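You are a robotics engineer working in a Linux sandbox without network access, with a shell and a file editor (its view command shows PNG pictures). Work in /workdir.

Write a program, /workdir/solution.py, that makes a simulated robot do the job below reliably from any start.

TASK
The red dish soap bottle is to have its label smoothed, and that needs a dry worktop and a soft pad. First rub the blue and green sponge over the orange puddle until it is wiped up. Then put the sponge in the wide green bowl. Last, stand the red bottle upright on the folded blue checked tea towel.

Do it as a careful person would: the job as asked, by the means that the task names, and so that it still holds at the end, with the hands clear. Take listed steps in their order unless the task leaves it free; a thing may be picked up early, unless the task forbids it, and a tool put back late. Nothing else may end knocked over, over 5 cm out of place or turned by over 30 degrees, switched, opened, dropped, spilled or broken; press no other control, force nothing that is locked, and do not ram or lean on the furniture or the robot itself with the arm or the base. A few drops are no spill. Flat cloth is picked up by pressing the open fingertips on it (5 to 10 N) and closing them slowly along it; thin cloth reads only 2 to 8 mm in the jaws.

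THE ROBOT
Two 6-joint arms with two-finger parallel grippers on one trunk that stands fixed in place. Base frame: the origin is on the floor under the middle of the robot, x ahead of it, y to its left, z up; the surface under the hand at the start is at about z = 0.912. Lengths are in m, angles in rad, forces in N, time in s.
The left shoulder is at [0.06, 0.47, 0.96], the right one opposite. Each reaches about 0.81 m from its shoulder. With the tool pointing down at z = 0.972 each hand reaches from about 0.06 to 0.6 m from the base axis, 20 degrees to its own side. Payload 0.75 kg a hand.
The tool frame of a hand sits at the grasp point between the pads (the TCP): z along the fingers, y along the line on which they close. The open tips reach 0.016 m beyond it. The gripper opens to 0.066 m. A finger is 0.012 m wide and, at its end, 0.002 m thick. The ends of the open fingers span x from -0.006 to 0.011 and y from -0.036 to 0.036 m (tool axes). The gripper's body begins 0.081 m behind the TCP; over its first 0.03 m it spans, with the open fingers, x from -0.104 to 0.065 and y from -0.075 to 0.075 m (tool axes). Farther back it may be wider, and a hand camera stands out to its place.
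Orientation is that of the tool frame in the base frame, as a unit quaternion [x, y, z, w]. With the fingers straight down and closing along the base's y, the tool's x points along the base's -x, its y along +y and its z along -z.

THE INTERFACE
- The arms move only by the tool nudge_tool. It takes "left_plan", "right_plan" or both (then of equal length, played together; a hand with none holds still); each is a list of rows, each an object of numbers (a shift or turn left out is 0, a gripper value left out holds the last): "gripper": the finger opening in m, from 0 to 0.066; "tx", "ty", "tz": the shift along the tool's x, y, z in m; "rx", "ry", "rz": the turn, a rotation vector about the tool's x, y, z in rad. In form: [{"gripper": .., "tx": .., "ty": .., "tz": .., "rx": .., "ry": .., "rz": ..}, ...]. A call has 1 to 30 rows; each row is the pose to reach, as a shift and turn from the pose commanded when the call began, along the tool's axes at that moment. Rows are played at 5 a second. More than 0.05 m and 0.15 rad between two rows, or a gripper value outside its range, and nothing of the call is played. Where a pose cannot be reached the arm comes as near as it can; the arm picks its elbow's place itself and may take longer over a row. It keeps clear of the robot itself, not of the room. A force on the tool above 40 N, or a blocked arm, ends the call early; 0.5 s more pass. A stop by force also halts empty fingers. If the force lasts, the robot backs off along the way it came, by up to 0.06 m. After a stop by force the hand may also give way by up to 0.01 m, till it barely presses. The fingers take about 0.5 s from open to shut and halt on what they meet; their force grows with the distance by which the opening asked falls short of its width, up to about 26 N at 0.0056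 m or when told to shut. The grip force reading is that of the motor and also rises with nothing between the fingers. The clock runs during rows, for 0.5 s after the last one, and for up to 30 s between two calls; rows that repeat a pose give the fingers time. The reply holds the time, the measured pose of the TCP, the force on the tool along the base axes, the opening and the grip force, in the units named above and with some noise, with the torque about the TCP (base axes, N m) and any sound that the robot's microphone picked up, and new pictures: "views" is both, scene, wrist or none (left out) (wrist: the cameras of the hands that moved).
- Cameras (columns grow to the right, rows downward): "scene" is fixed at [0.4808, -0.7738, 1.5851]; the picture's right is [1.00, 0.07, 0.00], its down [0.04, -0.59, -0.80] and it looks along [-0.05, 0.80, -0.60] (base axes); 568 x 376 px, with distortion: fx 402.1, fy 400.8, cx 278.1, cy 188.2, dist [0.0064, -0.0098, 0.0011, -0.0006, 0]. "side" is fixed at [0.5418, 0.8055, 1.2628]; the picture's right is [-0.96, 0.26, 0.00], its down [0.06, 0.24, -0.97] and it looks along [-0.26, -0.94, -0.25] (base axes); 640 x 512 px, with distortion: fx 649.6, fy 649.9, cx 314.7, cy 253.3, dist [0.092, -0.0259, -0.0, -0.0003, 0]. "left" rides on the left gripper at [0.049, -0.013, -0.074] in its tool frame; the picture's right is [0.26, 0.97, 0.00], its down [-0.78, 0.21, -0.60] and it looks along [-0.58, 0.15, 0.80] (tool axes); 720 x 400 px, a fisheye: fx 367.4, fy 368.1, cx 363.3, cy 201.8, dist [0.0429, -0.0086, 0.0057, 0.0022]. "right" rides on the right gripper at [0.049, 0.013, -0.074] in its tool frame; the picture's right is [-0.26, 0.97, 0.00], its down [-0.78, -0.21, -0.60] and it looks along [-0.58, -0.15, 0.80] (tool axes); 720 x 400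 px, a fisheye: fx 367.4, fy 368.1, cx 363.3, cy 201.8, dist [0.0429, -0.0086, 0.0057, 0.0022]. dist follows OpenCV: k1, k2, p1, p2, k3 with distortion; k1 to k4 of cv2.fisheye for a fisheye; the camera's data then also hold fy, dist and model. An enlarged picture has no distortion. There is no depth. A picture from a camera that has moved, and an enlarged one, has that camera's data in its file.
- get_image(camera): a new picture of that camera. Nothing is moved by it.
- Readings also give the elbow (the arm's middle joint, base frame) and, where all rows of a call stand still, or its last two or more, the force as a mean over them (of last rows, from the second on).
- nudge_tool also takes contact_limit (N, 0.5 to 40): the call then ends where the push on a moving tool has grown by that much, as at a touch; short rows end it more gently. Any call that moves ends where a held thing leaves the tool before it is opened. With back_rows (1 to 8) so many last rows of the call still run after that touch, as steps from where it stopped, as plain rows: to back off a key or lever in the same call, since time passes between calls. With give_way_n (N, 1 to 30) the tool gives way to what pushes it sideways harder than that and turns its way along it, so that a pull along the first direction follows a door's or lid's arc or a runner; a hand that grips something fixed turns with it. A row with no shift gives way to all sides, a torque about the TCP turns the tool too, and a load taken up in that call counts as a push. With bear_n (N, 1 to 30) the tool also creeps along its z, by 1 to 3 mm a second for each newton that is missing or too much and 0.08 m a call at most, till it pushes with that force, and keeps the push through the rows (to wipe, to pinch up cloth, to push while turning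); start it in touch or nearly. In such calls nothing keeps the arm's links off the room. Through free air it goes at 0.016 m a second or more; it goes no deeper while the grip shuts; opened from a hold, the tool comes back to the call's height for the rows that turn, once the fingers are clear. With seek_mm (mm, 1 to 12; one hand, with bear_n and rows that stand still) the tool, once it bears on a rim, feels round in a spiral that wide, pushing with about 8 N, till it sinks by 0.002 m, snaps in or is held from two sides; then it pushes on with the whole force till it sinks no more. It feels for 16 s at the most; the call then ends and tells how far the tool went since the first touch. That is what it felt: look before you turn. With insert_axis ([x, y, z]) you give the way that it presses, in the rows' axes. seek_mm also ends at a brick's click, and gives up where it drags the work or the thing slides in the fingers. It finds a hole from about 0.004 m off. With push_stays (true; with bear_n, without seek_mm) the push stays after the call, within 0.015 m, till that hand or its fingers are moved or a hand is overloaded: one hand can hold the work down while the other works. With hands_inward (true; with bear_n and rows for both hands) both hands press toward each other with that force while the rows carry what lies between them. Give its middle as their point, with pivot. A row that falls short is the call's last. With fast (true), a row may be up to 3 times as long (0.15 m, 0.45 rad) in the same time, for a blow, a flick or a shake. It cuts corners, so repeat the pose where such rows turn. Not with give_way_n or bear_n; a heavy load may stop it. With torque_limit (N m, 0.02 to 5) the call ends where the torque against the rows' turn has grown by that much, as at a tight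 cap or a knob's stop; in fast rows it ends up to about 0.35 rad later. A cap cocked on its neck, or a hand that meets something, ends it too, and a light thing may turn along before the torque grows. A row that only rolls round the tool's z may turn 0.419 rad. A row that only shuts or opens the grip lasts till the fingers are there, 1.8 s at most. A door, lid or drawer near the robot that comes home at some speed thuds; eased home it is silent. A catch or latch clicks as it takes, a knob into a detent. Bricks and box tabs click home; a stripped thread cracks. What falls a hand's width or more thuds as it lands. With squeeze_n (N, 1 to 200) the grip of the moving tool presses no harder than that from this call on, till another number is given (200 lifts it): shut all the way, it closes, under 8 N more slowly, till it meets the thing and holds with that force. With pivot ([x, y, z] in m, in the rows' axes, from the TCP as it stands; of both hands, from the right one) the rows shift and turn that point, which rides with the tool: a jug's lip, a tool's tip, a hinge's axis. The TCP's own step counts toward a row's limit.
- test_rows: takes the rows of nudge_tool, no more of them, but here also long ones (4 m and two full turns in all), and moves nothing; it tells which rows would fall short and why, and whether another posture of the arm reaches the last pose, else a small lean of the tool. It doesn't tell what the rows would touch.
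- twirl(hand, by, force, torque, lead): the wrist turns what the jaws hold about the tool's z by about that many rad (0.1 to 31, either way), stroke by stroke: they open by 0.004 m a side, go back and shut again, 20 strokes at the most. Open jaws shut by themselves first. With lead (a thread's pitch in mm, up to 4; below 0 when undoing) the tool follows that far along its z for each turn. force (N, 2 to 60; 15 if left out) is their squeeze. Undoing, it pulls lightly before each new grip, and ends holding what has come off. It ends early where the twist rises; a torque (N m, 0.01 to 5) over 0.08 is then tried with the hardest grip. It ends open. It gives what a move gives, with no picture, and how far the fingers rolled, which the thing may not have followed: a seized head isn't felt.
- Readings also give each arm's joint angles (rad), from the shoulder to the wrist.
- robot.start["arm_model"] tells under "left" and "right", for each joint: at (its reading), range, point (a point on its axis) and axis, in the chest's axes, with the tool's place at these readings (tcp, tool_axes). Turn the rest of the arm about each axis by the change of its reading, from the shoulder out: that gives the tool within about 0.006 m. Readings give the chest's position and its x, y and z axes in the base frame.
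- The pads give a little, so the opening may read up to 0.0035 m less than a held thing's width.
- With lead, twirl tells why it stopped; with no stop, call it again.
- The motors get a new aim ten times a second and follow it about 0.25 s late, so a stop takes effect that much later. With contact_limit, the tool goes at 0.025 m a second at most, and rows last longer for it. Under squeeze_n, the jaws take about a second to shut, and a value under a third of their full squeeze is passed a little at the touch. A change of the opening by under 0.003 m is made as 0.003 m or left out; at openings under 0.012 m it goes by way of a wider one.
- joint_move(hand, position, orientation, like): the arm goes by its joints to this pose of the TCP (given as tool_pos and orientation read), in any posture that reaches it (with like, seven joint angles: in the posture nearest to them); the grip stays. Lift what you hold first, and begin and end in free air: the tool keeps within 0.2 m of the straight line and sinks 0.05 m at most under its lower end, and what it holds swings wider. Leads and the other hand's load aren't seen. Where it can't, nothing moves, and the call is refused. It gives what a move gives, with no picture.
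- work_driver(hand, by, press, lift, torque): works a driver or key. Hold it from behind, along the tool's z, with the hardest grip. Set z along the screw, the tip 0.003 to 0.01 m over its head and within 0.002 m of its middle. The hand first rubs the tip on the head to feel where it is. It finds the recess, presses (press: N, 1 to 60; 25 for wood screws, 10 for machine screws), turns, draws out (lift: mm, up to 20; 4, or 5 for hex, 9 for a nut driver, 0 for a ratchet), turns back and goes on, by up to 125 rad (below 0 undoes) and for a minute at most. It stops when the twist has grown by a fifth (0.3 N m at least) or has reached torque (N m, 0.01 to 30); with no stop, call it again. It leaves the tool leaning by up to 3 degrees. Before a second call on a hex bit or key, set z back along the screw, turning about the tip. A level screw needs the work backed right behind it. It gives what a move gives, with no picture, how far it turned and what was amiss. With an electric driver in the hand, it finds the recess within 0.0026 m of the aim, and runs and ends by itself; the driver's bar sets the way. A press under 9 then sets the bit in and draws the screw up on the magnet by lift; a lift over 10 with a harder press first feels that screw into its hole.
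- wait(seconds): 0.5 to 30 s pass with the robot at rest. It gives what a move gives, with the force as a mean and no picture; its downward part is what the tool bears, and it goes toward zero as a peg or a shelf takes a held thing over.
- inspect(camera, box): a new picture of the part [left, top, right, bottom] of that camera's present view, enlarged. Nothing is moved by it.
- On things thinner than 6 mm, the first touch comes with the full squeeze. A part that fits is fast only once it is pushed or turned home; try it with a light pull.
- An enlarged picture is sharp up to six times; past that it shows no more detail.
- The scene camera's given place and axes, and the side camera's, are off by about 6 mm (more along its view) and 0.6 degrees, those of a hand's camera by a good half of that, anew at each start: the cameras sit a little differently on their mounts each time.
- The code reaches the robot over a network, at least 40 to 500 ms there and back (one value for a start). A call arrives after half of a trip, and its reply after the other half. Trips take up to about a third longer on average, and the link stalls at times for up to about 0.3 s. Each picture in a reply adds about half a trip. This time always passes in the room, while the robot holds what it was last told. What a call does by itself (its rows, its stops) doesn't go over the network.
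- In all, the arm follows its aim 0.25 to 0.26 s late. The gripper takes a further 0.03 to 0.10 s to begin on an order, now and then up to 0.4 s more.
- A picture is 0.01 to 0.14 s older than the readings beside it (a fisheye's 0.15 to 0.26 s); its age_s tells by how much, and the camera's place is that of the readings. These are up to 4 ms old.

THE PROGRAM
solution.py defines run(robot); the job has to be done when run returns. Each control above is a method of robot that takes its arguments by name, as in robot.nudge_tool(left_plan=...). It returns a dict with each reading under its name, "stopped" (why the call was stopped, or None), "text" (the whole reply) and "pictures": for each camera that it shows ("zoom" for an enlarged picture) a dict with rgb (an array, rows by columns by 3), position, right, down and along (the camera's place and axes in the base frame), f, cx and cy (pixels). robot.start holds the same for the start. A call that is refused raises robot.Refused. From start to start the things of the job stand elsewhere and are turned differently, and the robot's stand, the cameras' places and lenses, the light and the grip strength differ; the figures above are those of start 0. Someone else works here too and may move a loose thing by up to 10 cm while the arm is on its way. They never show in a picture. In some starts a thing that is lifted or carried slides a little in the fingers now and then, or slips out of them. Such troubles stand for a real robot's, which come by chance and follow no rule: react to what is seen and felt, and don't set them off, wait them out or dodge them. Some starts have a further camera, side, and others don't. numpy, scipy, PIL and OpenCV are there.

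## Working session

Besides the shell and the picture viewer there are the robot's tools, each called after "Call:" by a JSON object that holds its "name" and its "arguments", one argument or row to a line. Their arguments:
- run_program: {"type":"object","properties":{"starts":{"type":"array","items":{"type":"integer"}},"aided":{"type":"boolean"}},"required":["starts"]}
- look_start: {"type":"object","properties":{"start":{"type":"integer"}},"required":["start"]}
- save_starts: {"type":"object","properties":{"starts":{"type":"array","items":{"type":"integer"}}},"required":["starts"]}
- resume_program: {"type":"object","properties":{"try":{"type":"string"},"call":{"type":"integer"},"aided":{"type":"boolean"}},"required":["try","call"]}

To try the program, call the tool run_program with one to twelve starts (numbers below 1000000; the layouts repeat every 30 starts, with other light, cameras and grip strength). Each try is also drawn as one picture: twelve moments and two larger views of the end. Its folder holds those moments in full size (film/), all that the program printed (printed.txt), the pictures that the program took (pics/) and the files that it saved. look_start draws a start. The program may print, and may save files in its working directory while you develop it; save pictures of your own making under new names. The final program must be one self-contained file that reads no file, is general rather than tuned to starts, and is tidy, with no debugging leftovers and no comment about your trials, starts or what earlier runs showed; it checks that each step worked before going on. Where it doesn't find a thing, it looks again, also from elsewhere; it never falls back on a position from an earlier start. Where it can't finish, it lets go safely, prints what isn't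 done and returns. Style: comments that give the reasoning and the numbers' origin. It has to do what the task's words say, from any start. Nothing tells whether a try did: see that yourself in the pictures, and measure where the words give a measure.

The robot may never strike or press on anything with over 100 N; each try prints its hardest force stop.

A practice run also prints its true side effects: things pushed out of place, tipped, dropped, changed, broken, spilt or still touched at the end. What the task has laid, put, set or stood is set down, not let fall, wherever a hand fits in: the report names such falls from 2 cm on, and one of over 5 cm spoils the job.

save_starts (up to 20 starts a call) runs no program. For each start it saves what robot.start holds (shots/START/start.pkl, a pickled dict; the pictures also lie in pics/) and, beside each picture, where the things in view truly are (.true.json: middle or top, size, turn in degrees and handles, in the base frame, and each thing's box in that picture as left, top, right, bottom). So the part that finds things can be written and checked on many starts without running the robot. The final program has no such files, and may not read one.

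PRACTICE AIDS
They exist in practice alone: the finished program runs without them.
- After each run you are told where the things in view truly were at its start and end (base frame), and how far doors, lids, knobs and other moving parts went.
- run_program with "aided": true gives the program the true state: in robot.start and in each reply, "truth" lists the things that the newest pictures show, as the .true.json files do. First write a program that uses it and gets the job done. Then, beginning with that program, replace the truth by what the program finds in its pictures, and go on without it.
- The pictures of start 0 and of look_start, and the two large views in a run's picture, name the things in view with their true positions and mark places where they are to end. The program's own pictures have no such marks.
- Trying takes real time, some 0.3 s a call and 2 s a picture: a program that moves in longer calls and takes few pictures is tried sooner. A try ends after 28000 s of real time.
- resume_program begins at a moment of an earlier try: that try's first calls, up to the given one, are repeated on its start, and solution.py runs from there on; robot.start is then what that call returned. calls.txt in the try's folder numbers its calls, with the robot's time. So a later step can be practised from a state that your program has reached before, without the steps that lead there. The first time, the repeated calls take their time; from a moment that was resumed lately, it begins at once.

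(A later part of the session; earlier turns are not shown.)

View /workdir/runs/015_start21/film.png

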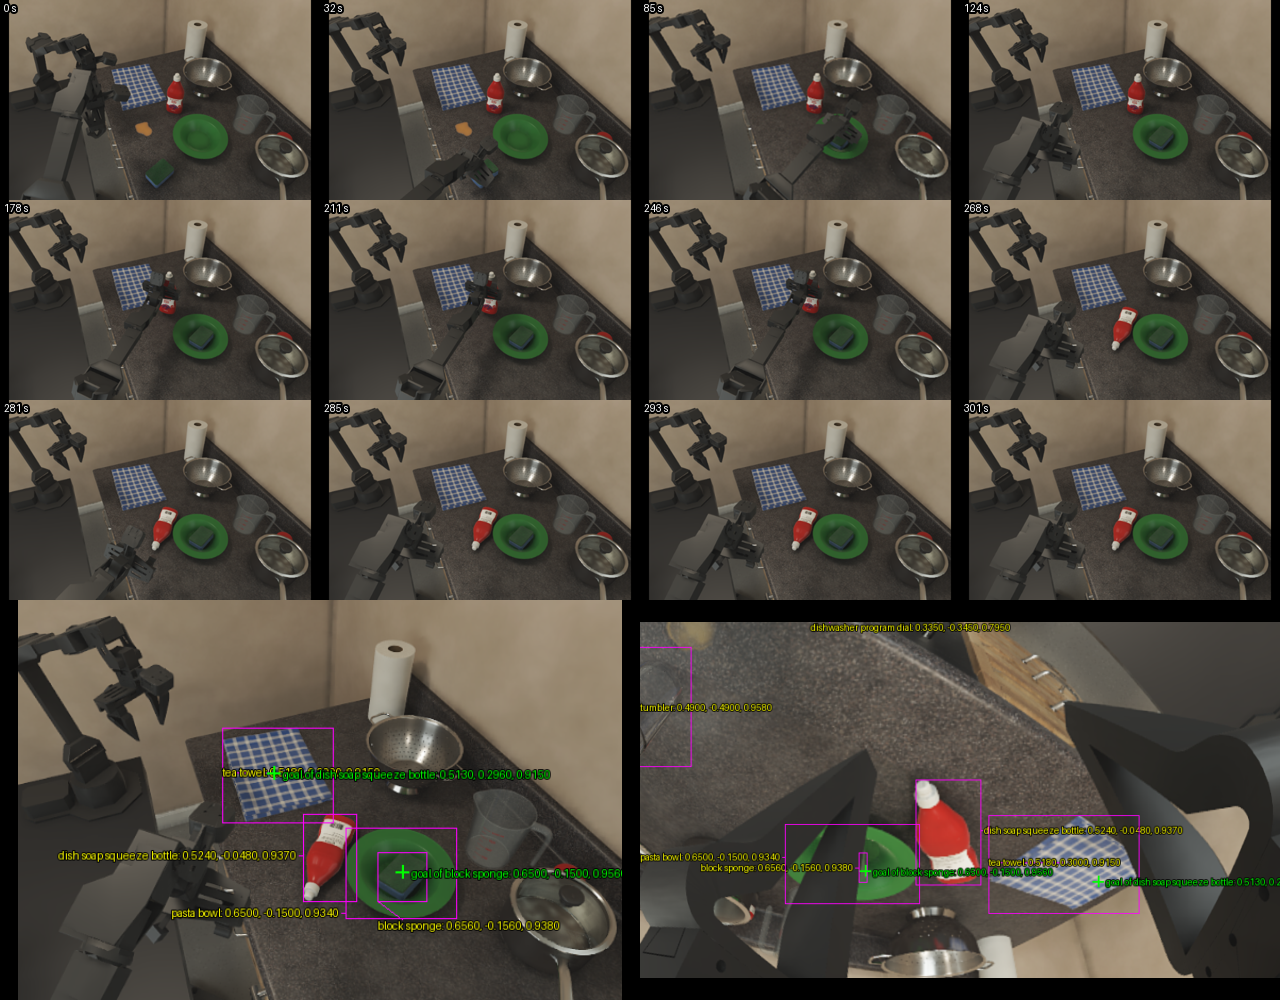

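```bash
cd /workdir && ls dev dev/src runs && wc -l dev/src/* && cat dev/build.sh && cat dev/src/a_geometry.py dev/src/c_arm.py
```

```text
dev:
b.png
build.sh
dbg_01_b.jpg
dbg_02_b.jpg
dbg_03_b.jpg
dbg_04_b.jpg
dbg_05_b.jpg
exp1.py
exp2.py
exp3.py
exp4.py
exp5.py
exp6.py
exp7.py
geo.py
kin.py
log.sh
mont.py
only_bottle.py
probe.py
s0.png
s1.png
s2.png
sheet.py
src
t1.py
t10.py
t11.py
t12.py
t13.py
t2.py
t20.py
t21.py
t22.py
t23.py
t3.py
t4.py
t5.py
t6.py
t7.py
t8.py
t9.py

dev/src:
a_geometry.py
b_vision.py
c_arm.py
d_task.py
z_debug.py

runs:
003_start0
004_start0
005_start0
006_start0
007_start0
008_start0
009_start0
009_start17
009_start3
009_start6
010_start6
011_start17
011_start3
011_start6
012_start6
013_start17
014_start10
014_start23
014_start3
014_start6
015_start10
015_start11
015_start12
015_start18
015_start21
015_start22
015_start24
015_start29
015_start6
015_start8
   90 dev/src/a_geometry.py
  411 dev/src/b_vision.py
  210 dev/src/c_arm.py
  710 dev/src/d_task.py
   25 dev/src/z_debug.py
 1446 total
#!/bin/bash
# build.sh [final]: join the sources; "final" drops the debug lines.
cd /workdir
if [ "$1" = final ]; then cat dev/src/[a-d]_*.py | grep -v '#D$' > solution.py
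else cat dev/src/[a-d]_*.py dev/src/z_debug.py > solution.py; fi
python3 -m py_compile solution.py && rm -rf __pycache__ && wc -l solution.py
import itertools
import re
from typing import NamedTuple

import cv2
import numpy as np
from scipy.optimize import least_squares
from scipy.spatial import KDTree
from scipy.spatial.transform import Rotation

# ---------------------------------------------------------------------------------------------
# Dimensions (m). The robot's come from its data sheet and arm model, the things' were measured
# in pictures. Where a thing stands is always found anew.
# ---------------------------------------------------------------------------------------------
TABLE = 0.912
UP = np.array([0.0, 0.0, 1.0])
SHOULDER = {"left": np.array([0.06, 0.47, 0.96]), "right": np.array([0.06, -0.47, 0.96])}
UPPER_ARM, FOREARM, HAND = 0.3058, 0.300, 0.1997
OPEN = 0.066

SPONGE_L, SPONGE_W, SPONGE_H, SPONGE_PAD, SPONGE_CORNER = 0.0935, 0.063, 0.029, 0.0045, 0.008
BOWL_R, BOWL_H, BOWL_FOOT_R, BOWL_FLOOR = 0.114, 0.045, 0.05, 0.008
# The towel lies 3 mm thick, but its fold stands higher.
TOWEL_L, TOWEL_W, TOWEL_H, TOWEL_FOLD = 0.325, 0.23, 0.003, 0.016
# The red part of the bottle as ovals: height, half width, half thickness, squareness.
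BOTTLE = np.array([[0.004, 0.038, 0.023, 2.6], [0.107, 0.039, 0.024, 2.6], [0.122, 0.039, 0.024, 2.6],
                   [0.133, 0.0376, 0.023, 2.5], [0.1876, 0.014, 0.014, 2.0]])
NECK_R, CAP_R, NOZZLE_R, CAP_LOW, CAP_HIGH, BOTTLE_H = 0.0128, 0.0151, 0.0095, 0.195, 0.210, 0.225


def turn(axis, angle):
    return Rotation.from_euler(axis, angle).as_matrix()


def from_vector(rotation_vector):
    return Rotation.from_rotvec(rotation_vector).as_matrix()


def to_vector(rotation):
    return Rotation.from_matrix(rotation).as_rotvec()


def unit(v):
    return v / np.maximum(np.linalg.norm(v, axis=-1, keepdims=True), 1e-12)


def level(angle):
    return np.array([np.cos(angle), np.sin(angle), 0.0])


def bearing(v):
    return float(np.arctan2(v[1], v[0]))


def at_height(point, height):
    """The point of the same x and y that lies `height` over the worktop."""
    return np.array([point[0], point[1], TABLE + height])


def apart(a, b):
    """Distance along the worktop."""
    return float(np.hypot(a[0] - b[0], a[1] - b[1]))


def box(xs, ys, zs):
    return np.stack(np.meshgrid(xs, ys, zs, indexing="ij"), axis=-1).reshape(-1, 3).astype(float)


def oval(z, a, b, squareness=2.0, n=32):
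    """A level superellipse."""
    t = np.arange(n) * 2 * np.pi / n
    ring = np.c_[np.cos(t), np.sin(t)]
    return np.c_[np.sign(ring) * abs(ring) ** (2 / squareness) * [a, b], np.full(n, z)]


def rounded_rectangle(length, width, corner, z):
    t = (np.arange(24) + 0.5) * 2 * np.pi / 24
    centres = np.c_[np.sign(np.cos(t)) * (length / 2 - corner), np.sign(np.sin(t)) * (width / 2 - corner)]
    return np.c_[centres + corner * np.c_[np.cos(t), np.sin(t)], np.full(24, z)]


def hull_of(xy):
    return xy[cv2.convexHull(xy.astype(np.float32), returnPoints=False).ravel()]


def beyond_hull(hull, xy):
    """How far each point lies outside a convex outline (negative: inside)."""
    edges = np.roll(hull, -1, axis=0) - hull
    normals = unit(np.c_[edges[:, 1], -edges[:, 0]])
    return (xy @ normals.T - (hull * normals).sum(axis=1)).max(axis=1)


# ---------------------------------------------------------------------------------------------
# The arms
# ---------------------------------------------------------------------------------------------
def tool_axes(heading, tilt):
    """Fingers tilted from straight down toward `heading`, closing level, the camera below them."""
    along = level(heading) * np.sin(tilt) - UP * np.cos(tilt)
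    closing = level(heading + np.pi / 2)
    return np.c_[np.cross(closing, along), closing, along]


def beam(a, b, radius):
    across = unit(np.cross(b - a, [0.01, 0.0, 1.0]))
    third = unit(np.cross(b - a, across))
    return np.array([end + radius * (i * across + j * third) for end in (a, b) for i in (-1, 1) for j in (-1, 1)])


# The corners of a finger's end and the slopes of its edges per metre back from it, in tool axes
# with y counted outward from the pad: the camera side, the far side, and the outer edge.
TIP_NEAR, TIP_FAR = np.array([0.0078, 0.0, 0.016]), np.array([-0.0025, 0.0, 0.016])
EDGE_NEAR, EDGE_FAR = np.array([0.172, 0.131, -1.0]), np.array([-0.364, 0.101, -1.0])
EDGE_OUTER = np.array([0.172, 0.535, -1.0])
FINGER = np.vstack([TIP_NEAR, TIP_FAR, TIP_NEAR + [0, 0.002, 0], TIP_FAR + [0, 0.002, 0],
                    TIP_NEAR + 0.066 * EDGE_NEAR, TIP_FAR + 0.066 * EDGE_FAR,
                    box([-0.02, 0.02], [0.039], [-0.05]), box([-0.02, 0.02], [0.008, 0.036], [-0.075])])
# The rail, the motor block with the wrist, the mount on the far side, and the camera.
HAND_PARTS = [box([-0.025, 0.025], [-0.075, 0.075], [-0.075, -0.10]), box([-0.04, 0.025], [-0.03, 0.03], [-0.10, -0.22]),
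              box([-0.11, -0.04], [-0.028, 0.028], [-0.085, -0.135]), box([0.025, 0.066], [-0.028, 0.028], [-0.066, -0.092])]


def fingers(opening):
    return [(FINGER + [0, opening / 2, 0]) * [1, side, 1] for side in (-1, 1)]


def hand_points(opening):
    """Points spread over the hand, in tool axes, for clearances."""
    blends = np.linspace(0, 1, 7)[:, None, None, None]
    points = np.vstack([(blends * part[:, None] + (1 - blends) * part[None]).reshape(-1, 3)
                        for part in fingers(opening) + HAND_PARTS])
    return points[np.unique(np.round(points / 0.008), axis=0, return_index=True)[1]]


def camera_offset(view):
    """How far a hand's camera sits from its given place, from the open fingers' edges in `view`.

    `view` has its pose in tool axes. The mount differs by some millimetres from start to start,
    which is as much as the play between the sponge and the open fingers.
    """
    edges = [(TIP_NEAR, TIP_FAR, 2), (TIP_FAR, TIP_FAR + 0.036 * EDGE_FAR, 5),
             (TIP_NEAR + [0, 0.001, 0], TIP_NEAR + [0, 0.001, 0] + 0.036 * EDGE_OUTER, 5),
             (TIP_NEAR + 0.008 * EDGE_NEAR, TIP_NEAR + 0.04 * EDGE_NEAR, 3)]
    points, ways = [], []
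    for side in (-1, 1):
        for start, end, pieces in edges:
            t = (np.arange(8 * pieces)[:, None] + 0.5) / (8 * pieces)
            points.append((start + (end - start) * t + [0, OPEN / 2, 0]) * [1, side, 1])
            ways.append(np.tile((end - start) * [1, side, 1], (len(t), 1)))
    points, ways = np.vstack(points), np.vstack(ways)
    tangent = unit(view.project(points + 0.01 * ways) - view.project(points))
    offset = np.zeros(3)
    for blur, span, steps in ((2.0, 0.011, 23), (1.2, 0.0015, 9), (1.2, 0.0004, 5)):
        image = cv2.GaussianBlur(np.log(view.rgb.astype(np.float32) + 12), (0, 0), blur)
        tries = offset + box(*[np.linspace(-span, span, steps)] * 3)
        uv = view.project((points - tries[:, None]).reshape(-1, 3)).reshape(len(tries), -1, 2)
        slope = (view.read(cv2.Sobel(image, cv2.CV_32F, 0, 1, scale=blur / 8), uv) * tangent[:, :1]
                 - view.read(cv2.Sobel(image, cv2.CV_32F, 1, 0, scale=blur / 8), uv) * tangent[:, 1:])
        # Averaging along short pieces cancels the worktop's speckle; strong edges are capped.
        strength = np.linalg.norm(slope.reshape(len(tries), -1, 8, 3).mean(axis=2), axis=2)
        offset = tries[(strength / (strength + 0.12)).mean(axis=1).argmax()]
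    return offset


class Arm:
    """One arm: its readings, its geometry, and moves that allow for its joints' friction."""

    # By how much the command leads the waist, the shoulder and the elbow (rad): as they turn
    # back or up, as they turn on or down, and at the most while they rest. Taken a little short
    # of what was measured, so that corrections don't overshoot.
    FREE = np.array([[-0.002, -0.011, -0.0085], [0.002, 0.011, 0.0085], [0.002, 0.011, 0.0085]])
    # The bottle's weight shifts and widens these dead bands.
    LADEN = np.array([[-0.002, -0.042, -0.014], [0.002, -0.003, 0.004], [0.002, -0.024, 0.0]])
    # The wrist stays 1 cm short of the stretched arm, and away from the waist's axis.
    FAR, NEAR = UPPER_ARM + FOREARM - 0.010, 0.10

    def __init__(self, robot, side):
        self.robot, self.side, self.shoulder = robot, side, SHOULDER[side]
        self.lag, self.band = np.zeros(3), self.FREE
        self.update(robot.start)
        picture = robot.start["pictures"][side]
        position, axes = View.given_pose(picture)
        position, self.camera_axes = (position - self.position) @ self.axes, self.axes.T @ axes
        self.camera_position = position + camera_offset(View(picture, (position, self.camera_axes)))

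    def update(self, reply):
        self.position = np.array(reply[self.side + "_tool_pos"], float)
        self.axes = Rotation.from_quat(reply[self.side + "_orientation"]).as_matrix()
        self.opening = reply[self.side + "_gripper_width"]
        self.squeeze = reply[self.side + "_grasp_force"]
        self.elbow = np.array(reply[self.side + "_elbow"], float)
        self.angles = [float(angle) for angle in reply[self.side + "_joint angles"]]

    def put(self, points):
        return self.position + points @ self.axes.T

    def camera_pose(self):
        return self.put(self.camera_position), self.axes @ self.camera_axes

    def bodies(self):
        """The arm as convex bodies in the base frame."""
        wrist = self.position - HAND * self.axes[:, 2]
        return ([self.put(part) for part in fingers(self.opening) + HAND_PARTS]
                + [beam(self.shoulder, self.elbow, 0.045), beam(self.elbow, wrist, 0.035)])

    def joints(self, position, axes):
        """Waist, shoulder and elbow angles for a tool pose, with the elbow up."""
        w = position - HAND * axes[:, 2] - self.shoulder
        bend = np.arccos(np.clip((w @ w - UPPER_ARM ** 2 - FOREARM ** 2) / (2 * UPPER_ARM * FOREARM), -1, 1))
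        dip = -np.arctan2(w[2], np.hypot(w[0], w[1])) - np.arctan2(FOREARM * np.sin(bend), UPPER_ARM + FOREARM * np.cos(bend))
        return np.array([bearing(w), dip, bend])

    def shifted(self, position, axes, change):
        """Where a tool pose goes if waist, shoulder and elbow turn by `change`."""
        def links(q):
            upper, fore = turn("z", q[0]) @ turn("y", q[1]), turn("z", q[0]) @ turn("y", q[1] + q[2])
            return UPPER_ARM * upper[:, 0] + FOREARM * fore[:, 0], fore

        q = self.joints(position, axes)
        (wrist, fore), (new_wrist, new_fore) = links(q), links(q + change)
        new_axes = new_fore @ fore.T @ axes
        return position + new_wrist - wrist + HAND * (new_axes - axes)[:, 2], new_axes

    def by_elbow(self, position, axes):
        """The position of that height and heading which is reached without raising the shoulder."""
        waist, dip, _ = self.joints(position, axes)
        dip = max(dip, self.joints(self.position, self.axes)[1])
        rise = position[2] - HAND * axes[2, 2] - self.shoulder[2]
        reach = UPPER_ARM * np.cos(dip) + np.sqrt(max(0.0, FOREARM ** 2 - (rise + UPPER_ARM * np.sin(dip)) ** 2))
        return self.shoulder + reach * level(waist) + rise * UP + HAND * axes[:, 2]

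    def reaches(self, position, axes, spare=0.0):
        w = position - HAND * axes[:, 2] - self.shoulder
        return np.linalg.norm(w) < self.FAR - spare and np.hypot(w[0], w[1]) > self.NEAR

    def is_level(self):
        return self.axes[2, 2] > -0.3

    def heading_to(self, point):
        return bearing(point - self.shoulder)

    def line(self, position, axes, step=0.03, start=None, spin=0.11):
        """Poses along the straight way to a pose, `step` m and `spin` rad apart at most."""
        p0, a0 = start or (self.position, self.axes)
        way = to_vector(a0.T @ axes)
        count = int(max(1, np.ceil(np.linalg.norm(position - p0) / step), np.ceil(np.linalg.norm(way) / spin)))
        return [(p0 + (position - p0) * k / count, a0 @ from_vector(way * k / count)) for k in range(1, count + 1)]

    def follow(self, poses, grip=None, hold=0, **options):
        """Run through tool poses, as they are to be read.

        Returns why it stopped early, or None, and the poses that are left then.
        Rows count from the commanded pose, which leads the reading by the joints' lag. Each row
        leads by the lag that the joints will have on their way to it.
        """
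        poses = list(poses) + [poses[-1]] * hold
        low, high, resting = self.band
        for first in range(0, len(poses), 30):
            start_q = self.joints(self.position, self.axes)
            origin, origin_axes = self.shifted(self.position, self.axes, self.lag)
            rows, q, lag, needed = [], start_q, self.lag, np.minimum(self.lag, resting)
            for position, axes in poses[first:first + 30]:
                change = self.joints(position, axes) - q
                # A joint that is to turn by less than one count of its encoder is left alone.
                moves = abs(change) > 0.0015
                needed, q = np.where(moves, np.where(change < 0, low, high), needed), q + change * moves
                # The wide laden band is crossed in two rows, which keeps each within its limit.
                lag = lag + np.clip(needed - lag, -np.ptp(self.FREE), np.ptp(self.FREE))
                aim, aim_axes = self.shifted(position, axes, lag)
                values = [*(aim - origin) @ origin_axes, *to_vector(origin_axes.T @ aim_axes)]
                rows.append(dict(zip(("tx", "ty", "tz", "rx", "ry", "rz"), map(float, values))))
            if grip is not None:
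                rows[0]["gripper"] = grip
            reply = self.robot.nudge_tool(**{self.side + "_plan": rows}, **options)
            self.update(reply)
            trace(self, reply, poses[first:first + 30][-1], options)  #D
            # A joint that didn't budge has used up less of its dead band than was meant.
            turned = self.joints(self.position, self.axes) - start_q
            stuck = abs(turned) < 0.002
            self.lag = np.where(stuck, np.clip(lag + q - start_q - turned, low, high), lag)
            if reply["stopped"]:
                # A stop makes the measured pose the commanded one.
                self.lag = np.zeros(3)
                row = re.search(r"row (\d+)", reply["stopped"])
                return reply["stopped"], poses[first + (int(row[1]) - 1 if row else 0):]
            # Friction and load account for 2 cm at most.
            if np.linalg.norm(self.position - position) > 0.035:
                return "it fell short", poses[first:]
        return None, []

    def swing(self, position, axes):
        """Go to a pose by the joints. Along a line, the arm stalls where its wrist is straight."""
        reply = self.robot.joint_move(hand=self.side, position=position.tolist(), like=self.angles,
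                                      orientation=Rotation.from_matrix(axes).as_quat().tolist())
        self.update(reply)
        trace(self, reply, (position, axes), {'swing': 1})  #D
        self.lag = np.clip(self.joints(position, axes) - self.joints(self.position, self.axes), *self.band[:2])

    def grip(self, opening, **options):
        """Set the fingers, and give them time to get there."""
        self.follow([(self.position, self.axes)], grip=opening, hold=4, **options)
```

```bash
cd /workdir && sed -n 1,420p dev/src/d_task.py
```

```text
# ---------------------------------------------------------------------------------------------
# Room to move
# ---------------------------------------------------------------------------------------------
OPEN_HAND = hand_points(OPEN)


def cylinder_gap(points, place, radius, height):
    side = np.linalg.norm(points[..., :2] - place[:2], axis=-1) - radius
    above = points[..., 2] - TABLE - height
    return np.where((side > 0) & (above > 0), np.hypot(side, above), np.maximum(side, above)).min(axis=-1)


def bowl_gap(points, bowl):
    return cylinder_gap(points, bowl.place, BOWL_R, BOWL_H)


def bottle_gap(points, bottle):
    """The bottle counts as round and as wide as its broad side, however it is turned."""
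    radius = np.interp(points[..., 2] - TABLE, BOTTLE[:, 0], BOTTLE[:, 1])
    return cylinder_gap(points, bottle.place, np.maximum(radius, CAP_R), BOTTLE_H)


def towel_depth(towel, points):
    """How far points lie inside the towel's outline."""
    local = (points - towel.place) @ towel.axes
    return rectangle_depth(TOWEL_L, TOWEL_W)(local[..., 0], local[..., 1])


def placed(points, poses):
    """Points given in tool axes, at each of the poses."""
    return np.array([position + points @ axes.T for position, axes in poses])


# ---------------------------------------------------------------------------------------------
# The job
# ---------------------------------------------------------------------------------------------
class Setback(Exception):
    """A step went wrong in a way that looking afresh and beginning it again may mend."""


class Grasp(NamedTuple):
    """From which end the hand comes, which finger leads, its tilt, and how far off centre it grips."""
    flip: float
    side: int
    tilt: float
    along: float


class Job:
    # Leaning the fingers forward lengthens the reach and takes the hand's mount away from the
    # bottle. Much more would bring the camera, which is under them, down on the bowl's rim.
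    SPONGE_TILT = np.radians(28)
    # The fingertips' height as they hold the sponge; their lower corners are 3 mm lower still.
    TIP_HEIGHT = 0.013
    # The open fingers are only 3 mm wider than the sponge, and the hand is good to 2 mm a side.
    # So one finger leads, comes down with room to spare and shoves the sponge sideways a little;
    # that leaves the whole play to the other finger. Stages, as `sponge_pose` takes them:
    HOVER = [(0.006, 0.12, 0.26), (0.006, 0.07, 0.26), (0.006, 0.041, 0.26)]
    ENTRY = [(0.006, 0.022, 0.26), (-0.004, 0.022, 0.26), (-0.011, 0.021, 0.0), (-0.012, TIP_HEIGHT, 0.0)]
    # The sponge is soft: 2 cm of squeeze give about 5 N, ample for its weight and the rubbing.
    # Empty fingers read 1 N at most.
    SPONGE_GRIP, SPONGE_FELT = 0.038, 2.0
    # The cap is held with level fingers, which keeps the elbow well bent: near full stretch the
    # joints' friction reads as 40 N. Tilted up a little, the wrist never has to be straight.
    CAP_HOLD, CAP_TILT = (CAP_LOW + CAP_HIGH) / 2, np.radians(92)
    CAP_NEAREST, CAP_REACH = 0.34, 0.76
    # With the bottle 0.68 m out the shoulder's motor still raises the arm; at 0.70 m it stalls.
    STRONG = 0.675
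    # Up to this tilt the wrist is bent downward wherever the hand is.
    STEEP = np.radians(55)
    # Loads travel low, so that a slip is no great fall. The bottle has to pass the towel's fold.
    SPONGE_LIFT, BOTTLE_LIFT = 0.018, TOWEL_FOLD + 0.012

    def __init__(self, robot):
        self.robot = robot
        self.arms = {side: Arm(robot, side) for side in ("left", "right")}
        self.left, self.right = self.arms["left"], self.arms["right"]
        self.fixed = [name for name in ("scene", "side") if name in robot.start["pictures"]]
        # By how much each camera's given place has to be shifted to agree with the right hand.
        self.shift = {}
        self.bowl = self.bottle = self.puddle = None
        # Which arm holds something, what it is, and its points in tool axes.
        self.holder = self.held = self.load = None
        # The hand's tilts and heights at which sponge and bottle were taken off the worktop.
        self.sponge_tilt = self.sponge_height = self.cap_axes = self.cap_height = None
        self.strong = self.STRONG

    # ----- Looking -----------------------------------------------------------------------------
    def view(self, camera, past_bottle=True):
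        """A new picture, with the arms, what they hold and the bottle marked as in its way."""
        picture = self.robot.get_image(camera=camera)["pictures"][camera]
        own = self.arms.get(camera)
        position, axes = own.camera_pose() if own else View.given_pose(picture)
        view = View(picture, (position + self.shift.get(camera, 0.0), axes))
        for arm in self.arms.values():
            view.screens += arm.bodies()[:2] if arm is own else arm.bodies()
        if self.held == "sponge" or (self.held and past_bottle):
            view.screens.append(self.holder.put(self.load))
        if self.bottle and past_bottle and self.held != "bottle":
            view.screens.append(self.bottle.put(BOTTLE_BODY))
        return view

    def free_arms(self):
        return [arm for arm in self.arms.values() if arm is not self.holder]

    def locate(self, name, finder, sure):
        """Find a thing with the fixed cameras, else with the free hands, else from other places.

        The first sighting whose fit reaches `sure` is taken, or else the best one.
        """
        best = None
        for swing in (None, 0.0, -0.45, 0.45):
            if swing is not None:
                for arm in self.free_arms():
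                    self.stand_back(arm, swing)
            for camera in self.fixed + [arm.side for arm in self.free_arms()]:
                view = self.view(camera, past_bottle=name != "bottle")
                thing = finder(view)
                tell(f'{name} by {camera}', thing)  #D
                if thing and thing.fit >= sure:
                    return thing
                if thing and (best is None or thing.fit > best.fit):
                    best = thing
            if best and (swing is not None or best.fit > 0.7 * sure):
                return best
        raise Setback(f"the {name} is nowhere to be seen")

    def locate_bottle(self):
        self.bottle = self.locate("bottle", find_bottle, 0.55)

    def locate_bowl(self):
        self.bowl = self.locate("bowl", find_bowl, 0.7)

    def locate_towel(self):
        return self.locate("towel", find_towel, 0.55)

    # ----- Moving ------------------------------------------------------------------------------
    def gaps(self, arm, poses, ignore=()):
        """How near the hand and its load come to the bowl and the bottle, at each pose."""
        points = placed(np.vstack([OPEN_HAND, self.load]) if arm is self.holder else OPEN_HAND, poses)
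        gaps = np.ones(len(poses))
        if self.bowl and "bowl" not in ignore:
            gaps = np.minimum(gaps, bowl_gap(points, self.bowl))
        if self.bottle and "bottle" not in ignore and not (self.held == "bottle" and arm is self.holder):
            gaps = np.minimum(gaps, bottle_gap(points, self.bottle))
        return gaps

    def drive(self, arm, poses, **options):
        """Run through poses; a stop by force and a lost load are setbacks."""
        for _ in range(12):
            why, poses = arm.follow(poses, **options)
            if arm is self.holder and not self.still_held():
                name, self.holder, self.held = self.held, None, None
                raise Setback(f"the {name} slipped out of the fingers")
            if why is None:
                return
            if "left the tool" not in why:
                raise Setback(f"the {arm.side} arm was stopped ({why})")
            # The load only shifted in the fingers: go on.
            poses = arm.line(*poses[0], step=0.015) + poses[1:]
            options.pop("hold", None)
        raise Setback(f"the {arm.side} arm keeps stopping")

    def move(self, arm, position, axes=None, step=0.025, within=None):
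        """Go straight to a pose and come to rest; correct a miss of more than `within` m."""
        axes = arm.axes if axes is None else axes
        for _ in range(3):
            self.drive(arm, arm.line(position, axes, step), hold=2)
            if within is None or np.linalg.norm(arm.position - position) < within:
                return

    def travel(self, arm, position, axes, step=0.03, within=None):
        """Go to a pose by the lowest way that keeps 3 cm from bowl and bottle."""
        start, goal = (arm.position, arm.axes), (position, axes)
        halfway = arm.axes @ from_vector(to_vector(arm.axes.T @ axes) / 2)
        middle = (arm.position + position) / 2
        routes = [[goal]]
        routes += [[(middle - back * level(arm.heading_to(middle)), halfway), goal] for back in (0.05, 0.1, 0.15)]
        for height in np.maximum(max(arm.position[2], position[2]) - TABLE, [0.0, 0.1, 0.2, 0.28]):
            routes.append([(at_height(arm.position, height), arm.axes), (at_height(position, height), axes), goal])
        wanted = min(0.03, self.gaps(arm, [start, goal]).min() - 0.003)
        best, most = None, -np.inf
        for route in routes:
            poses = [pose for a, b in zip([start] + route, route) for pose in arm.line(*b, step, start=a)]
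            gap = self.gaps(arm, poses).min() - (not all(arm.reaches(*pose, spare=-0.007) for pose in poses))
            if gap > most:
                best, most = poses, gap
            if gap >= wanted:
                break
        print(f'  travel {arm.side} route {len(route)} gap {most:.3f} wanted {wanted:.3f}') if most < 0.03 or len(route) > 1 else 0  #D
        self.drive(arm, best, hold=2)
        if within and np.linalg.norm(arm.position - position) > within:
            self.move(arm, position, axes, within=within)

    def stand_back(self, arm, swing=0.0):
        """Out of the way and above the bottle, facing the puddle or else the shared worktop."""
        heading = arm.heading_to(self.puddle.place if self.puddle else np.array([0.4, 0.0, TABLE])) + swing
        position, axes = at_height(arm.shoulder + 0.3 * level(heading), 0.25), tool_axes(heading, 0.15)
        if np.linalg.norm(arm.position - position) > 0.015:
            self.travel(arm, position, axes)

    def still_held(self):
        """Empty fingers close up and go slack."""
        if self.held == "bottle":
            return self.holder.opening > NOZZLE_R
        return self.holder.squeeze > self.SPONGE_FELT

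    def release(self, arm):
        """Open, and draw the fingers back."""
        self.holder = self.held = None
        arm.band = arm.FREE
        arm.grip(OPEN)
        if arm.is_level():
            # It rises by as much as it sags while the joints turn back.
            arm.swing(arm.position - 0.085 * arm.axes[:, 2] + 0.025 * UP, tool_axes(arm.heading_to(arm.position), self.STEEP))
        else:
            self.move(arm, arm.position + 0.07 * unit(-arm.axes[:, 2] + 0.2 * UP), step=0.012)

    def recover(self):
        """After a setback: put down what is held, and get both hands out of the way."""
        if self.held == "sponge":
            if apart(self.right.position, self.bowl.place) < BOWL_R + SPONGE_L / 2:
                self.travel(self.right, at_height(self.puddle.place, self.sponge_height + self.SPONGE_LIFT), self.right.axes)
            self.put_down_sponge(0.003)
        elif self.held:
            self.put_down_bottle(self.holder)
        for arm in self.arms.values():
            if arm.opening < OPEN - 0.004 or arm.is_level():
                self.release(arm)
        self.bottle = find_bottle(self.view(self.fixed[0], past_bottle=False)) or self.bottle
        for arm in self.arms.values():
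            self.stand_back(arm)

    def attempt(self, step, tries=6):
        for k in range(tries):
            try:
                if k:
                    self.recover()
                return step()
            except (Setback, self.robot.Refused) as error:
                print(f"Setback: {error}.")
        raise Setback(f"{tries} attempts failed")

    # ----- The survey --------------------------------------------------------------------------
    def survey(self):
        """Find the puddle, and make it the landmark by which the cameras agree with the hand.

        From afar a camera is wrong by up to 4 cm; the hand's, from close by, by under 1 cm.
        """
        for arm in self.arms.values():
            self.stand_back(arm)
        self.shift = {}
        self.locate_bottle()
        self.locate_bowl()
        rough = self.locate("puddle", find_puddle, 0.9)
        views = {camera: self.view(camera, past_bottle=False) for camera in self.fixed}
        heading = self.right.heading_to(rough.place)
        for back, height in ((0.075, 0.11), (0.11, 0.17)):
            self.travel(self.right, at_height(rough.place, height) - back * level(heading), tool_axes(heading, self.SPONGE_TILT))
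            view = self.view("right")
            self.puddle = find_puddle(view)
            tell('puddle close', self.puddle); show('puddle', view, [self.puddle.points] if self.puddle else [])  #D
            if self.puddle and self.puddle.fit > 0.9 and apart(self.puddle.place, rough.place) < 0.08:
                break
        else:
            self.puddle = rough
        for camera, view in views.items():
            # The bottle may hide a part of the puddle: as this camera places it, errors and all.
            bottle = find_bottle(view)
            view.screens += [bottle.put(BOTTLE_BODY)] if bottle else []
            offset = puddle_offset(view, self.puddle)
            if offset is not None:
                self.shift[camera] = offset
        self.fixed.sort(key=lambda camera: camera not in self.shift)
        self.stand_back(self.right)

    # ----- The sponge --------------------------------------------------------------------------
    def sponge_pose(self, sponge, grasp, gap, height, roll):
        """The hand's pose with its leading fingertip `gap` m beside the sponge, `height` m up.

        `roll` dips that finger under the other. Higher up the hand keeps back, as its camera looks ahead.
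        """
        frame = sponge.axes @ turn("z", grasp.flip)
        axes = frame @ turn("x", -grasp.side * roll) @ tool_axes(0.0, grasp.tilt)
        back = np.tan(grasp.tilt) * (height - self.TIP_HEIGHT) + 0.3 * max(0.0, height - 0.045)
        tip = sponge.place + frame @ [grasp.along + 0.005 - back, grasp.side * (SPONGE_W / 2 + gap), height]
        return tip - axes @ [0.0026, grasp.side * OPEN / 2, 0.016], axes

    def choose_grasp(self, sponge):
        """Across the sponge's middle if there is room; beside the bowl, off centre."""
        best, least = None, np.inf
        for grasp in map(Grasp._make, itertools.product((0.0, np.pi), (-1, 1), self.SPONGE_TILT + np.radians([0, -12, 8]),
                                                        (0.0, -0.012, 0.012))):
            poses = [self.sponge_pose(sponge, grasp, *stage) for stage in self.HOVER + self.ENTRY]
            if not all(self.right.reaches(*pose) for pose in poses):
                continue
            off_line = abs(bearing(level(sponge.yaw + grasp.flip - self.right.heading_to(sponge.place))))
            crowded = max(0.0, 0.008 - self.gaps(self.right, poses, ["bottle"]).min())
            crowded += 2 * max(0.0, 0.02 - self.gaps(self.right, poses, ["bowl"]).min())
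            # In units of 1 mm too little room: a right angle at the wrist counts as 1.2 mm, and
            # 12 mm off centre as 2 mm. The shove had better go away from the worktop's front edge.
            cost = 1000 * crowded + 0.5 * off_line ** 2 + 10 * abs(grasp.tilt - self.SPONGE_TILT) + 160 * abs(grasp.along)
            cost -= 0.3 * grasp.side * np.sin(sponge.yaw + grasp.flip)
            if cost < least:
                best, least = grasp, cost
        if best is None:
            raise Setback("the sponge is out of reach")
        print('grasp', best, least)  #D
        return best

    def pick_sponge(self):
        """Steer the open fingers round the sponge by the hand's camera, and check how they sit."""
        arm = self.right
        self.locate_bottle()
        self.locate_bowl()
        sponge = self.locate("sponge", lambda view: find_sponge(view, self.bowl), 0.7)
        grasp = self.choose_grasp(sponge)
        self.travel(arm, *self.sponge_pose(sponge, grasp, *self.HOVER[0]))
        view = self.view(arm.side)
        guesses = [sponge, find_sponge(view, self.bowl)]
        sponge = max((refine_sponge(view, guess) for guess in guesses if guess), key=lambda thing: thing.fit)
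        tell('sponge first', sponge); show('sponge', view, [sponge.put(PAD_BODY), sponge.put(SPONGE_BODY)])  #D
        if sponge.fit < 0.6:
            raise Setback("the sponge isn't where it was")
        grasp = self.choose_grasp(sponge)
        if np.linalg.norm(self.sponge_pose(sponge, grasp, *self.HOVER[0])[0] - arm.position) > 0.03:
            self.travel(arm, *self.sponge_pose(sponge, grasp, *self.HOVER[0]))
        for stage in self.HOVER[1:] + self.HOVER[-1:] * 3:
            self.move(arm, *self.sponge_pose(sponge, grasp, *stage), step=0.015)
            view = self.view(arm.side)
            sponge = refine_sponge(view, sponge)
            miss = self.sponge_pose(sponge, grasp, *stage)[0] - arm.position
            tell(f'sponge {stage[1]} miss {(miss * 1000).round(1)}', sponge); show('sponge', view, [sponge.put(PAD_BODY), sponge.put(SPONGE_BODY)])  #D
            if sponge.fit < 0.55:
                raise Setback("the sponge isn't where it was")
            if stage is self.HOVER[-1] and np.linalg.norm(miss) < 0.004:
                break
        stops = [(arm.position, arm.axes)] + [self.sponge_pose(sponge, grasp, *stage) for stage in self.ENTRY]
        self.drive(arm, [pose for a, b in zip(stops, stops[1:]) for pose in arm.line(*b, 0.003, start=a, spin=0.04)], hold=2)
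        view = self.view(arm.side)
        shoved = sponge.place + sponge.axes @ turn("z", grasp.flip) @ [0.0, grasp.side * self.ENTRY[-1][0], 0.0]
        inside = refine_sponge(view, Thing(shoved, sponge.yaw, lean=sponge.lean))
        tell(f'sponge in {(inside.put(0.027 * UP) - arm.position) @ arm.axes}', inside); show('sponge', view, [inside.put(PAD_BODY), inside.put(SPONGE_BODY)])  #D
        # A finger that has come down on the sponge's edge dents and tips it.
        if inside.fit < 0.7 or np.linalg.norm(inside.lean - sponge.lean) > 0.08 or apart(inside.place, shoved) > 0.012:
            self.move(arm, arm.position + 0.05 * UP, step=0.012)
            raise Setback("the fingers didn't come round the sponge")
        arm.grip(self.SPONGE_GRIP)
        self.holder, self.held = arm, "sponge"
        self.load = (inside.put(SPONGE_BODY) - arm.position) @ arm.axes
        self.sponge_tilt = float(np.arccos(-arm.axes[2, 2]))
        self.sponge_height = arm.position[2] - TABLE
        self.move(arm, arm.position + self.SPONGE_LIFT * UP, step=0.009, within=0.005)

    def put_down_sponge(self, height):
        """Let the sponge go with its underside `height` m up, and feel that it stays behind.

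        It is too soft for its touch to be felt through the joints' friction, so this goes by the
        height at which it was picked up. It mustn't be pressed on a slope: turned askew, it
        wedges in the open fingers.
        """
        arm = self.right
        self.holder = self.held = None
        place = at_height(arm.position, self.sponge_height + height)
        self.move(arm, place, step=0.008, within=0.004)
        for more in (0.003, 0.006, 0.008):
            arm.grip(OPEN)
            self.move(arm, place + 0.025 * UP, step=0.008, within=0.006)
            arm.grip(self.SPONGE_GRIP)
            if arm.squeeze < self.SPONGE_FELT:
                break
            self.move(arm, place + more * UP, step=0.008, within=0.004)
        self.release(arm)

    def wiping_lanes(self, dirt, height):
        """The hand's axes and a path on which the sponge passes over all of `dirt`, both ways."""
        arm, middle = self.right, dirt.mean(axis=0)
        steps = np.arange(-0.09, 0.091, 0.0075)
        best = None
        for swing in np.radians([0, -20, 20, -40, 40, -60, 60]):
            heading = arm.heading_to(middle) + swing
            frame, axes = turn("z", heading), tool_axes(heading, self.sponge_tilt)
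            grid = at_height(middle, height) + box(steps, steps, [0.0]) @ frame.T
            free = grid[(self.gaps(arm, [(point, axes) for point in grid]) > 0.018) & [arm.reaches(p, axes) for p in grid]]
            if not len(free):
                continue
            # The sponge presses hardest near the fingers: count dirt that they can't get close to.
            offsets = abs((dirt[:, None] - free[None]) @ frame)[..., :2] / [SPONGE_L / 2, SPONGE_W / 2]
            cost = np.maximum(offsets.max(axis=2).min(axis=1) - 0.3, 0).mean() + 0.02 * abs(swing)
            if best is None or cost < best[0]:
                best = cost, frame, axes, free
            if cost < 0.02:
                break
        if best is None:
            raise Setback("there is no room to wipe")
        _, frame, axes, free = best
        local = (dirt - middle) @ frame
        low, high = local.min(axis=0)[:2], local.max(axis=0)[:2]
        corners = []
        for way in (0, 1):
            # Strokes overshoot by 1.5 cm; lanes are less than half the sponge's width apart.
            lanes = np.linspace(low[1 - way], high[1 - way], int(np.ceil((high - low)[1 - way] / 0.025)) + 1)
            ends = [low[way] - 0.015, high[way] + 0.015]
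            for k, lane in enumerate(lanes):
                corners += [np.roll([end, lane], way) for end in (ends[::-1] if k % 2 else ends)]
        path = np.vstack([np.linspace(a, b, int(np.linalg.norm(b - a) / 0.015) + 2)[:-1] for a, b in zip(corners, corners[1:])] + corners[-1:])
        path = at_height(middle, height) + path @ frame[:, :2].T
        # Points that come too near the bottle or the bowl give way to the nearest free ones.
        distances = np.linalg.norm(path[:, None] - free[None], axis=2)
        print('lanes', np.degrees(bearing(frame[:, 0])), best[0], len(path), distances.min(axis=1).max())  #D
        return axes, np.where(distances.min(axis=1, keepdims=True) > 0.0055, free[distances.argmin(axis=1)], path)

    def rub(self, dirt, depth):
        """Rub with the hand `depth` m under the height at which the sponge just lies on the worktop.

        The foam is the spring: pressing by force would sink it till the fingertips scrape.
        """
        arm = self.right
```

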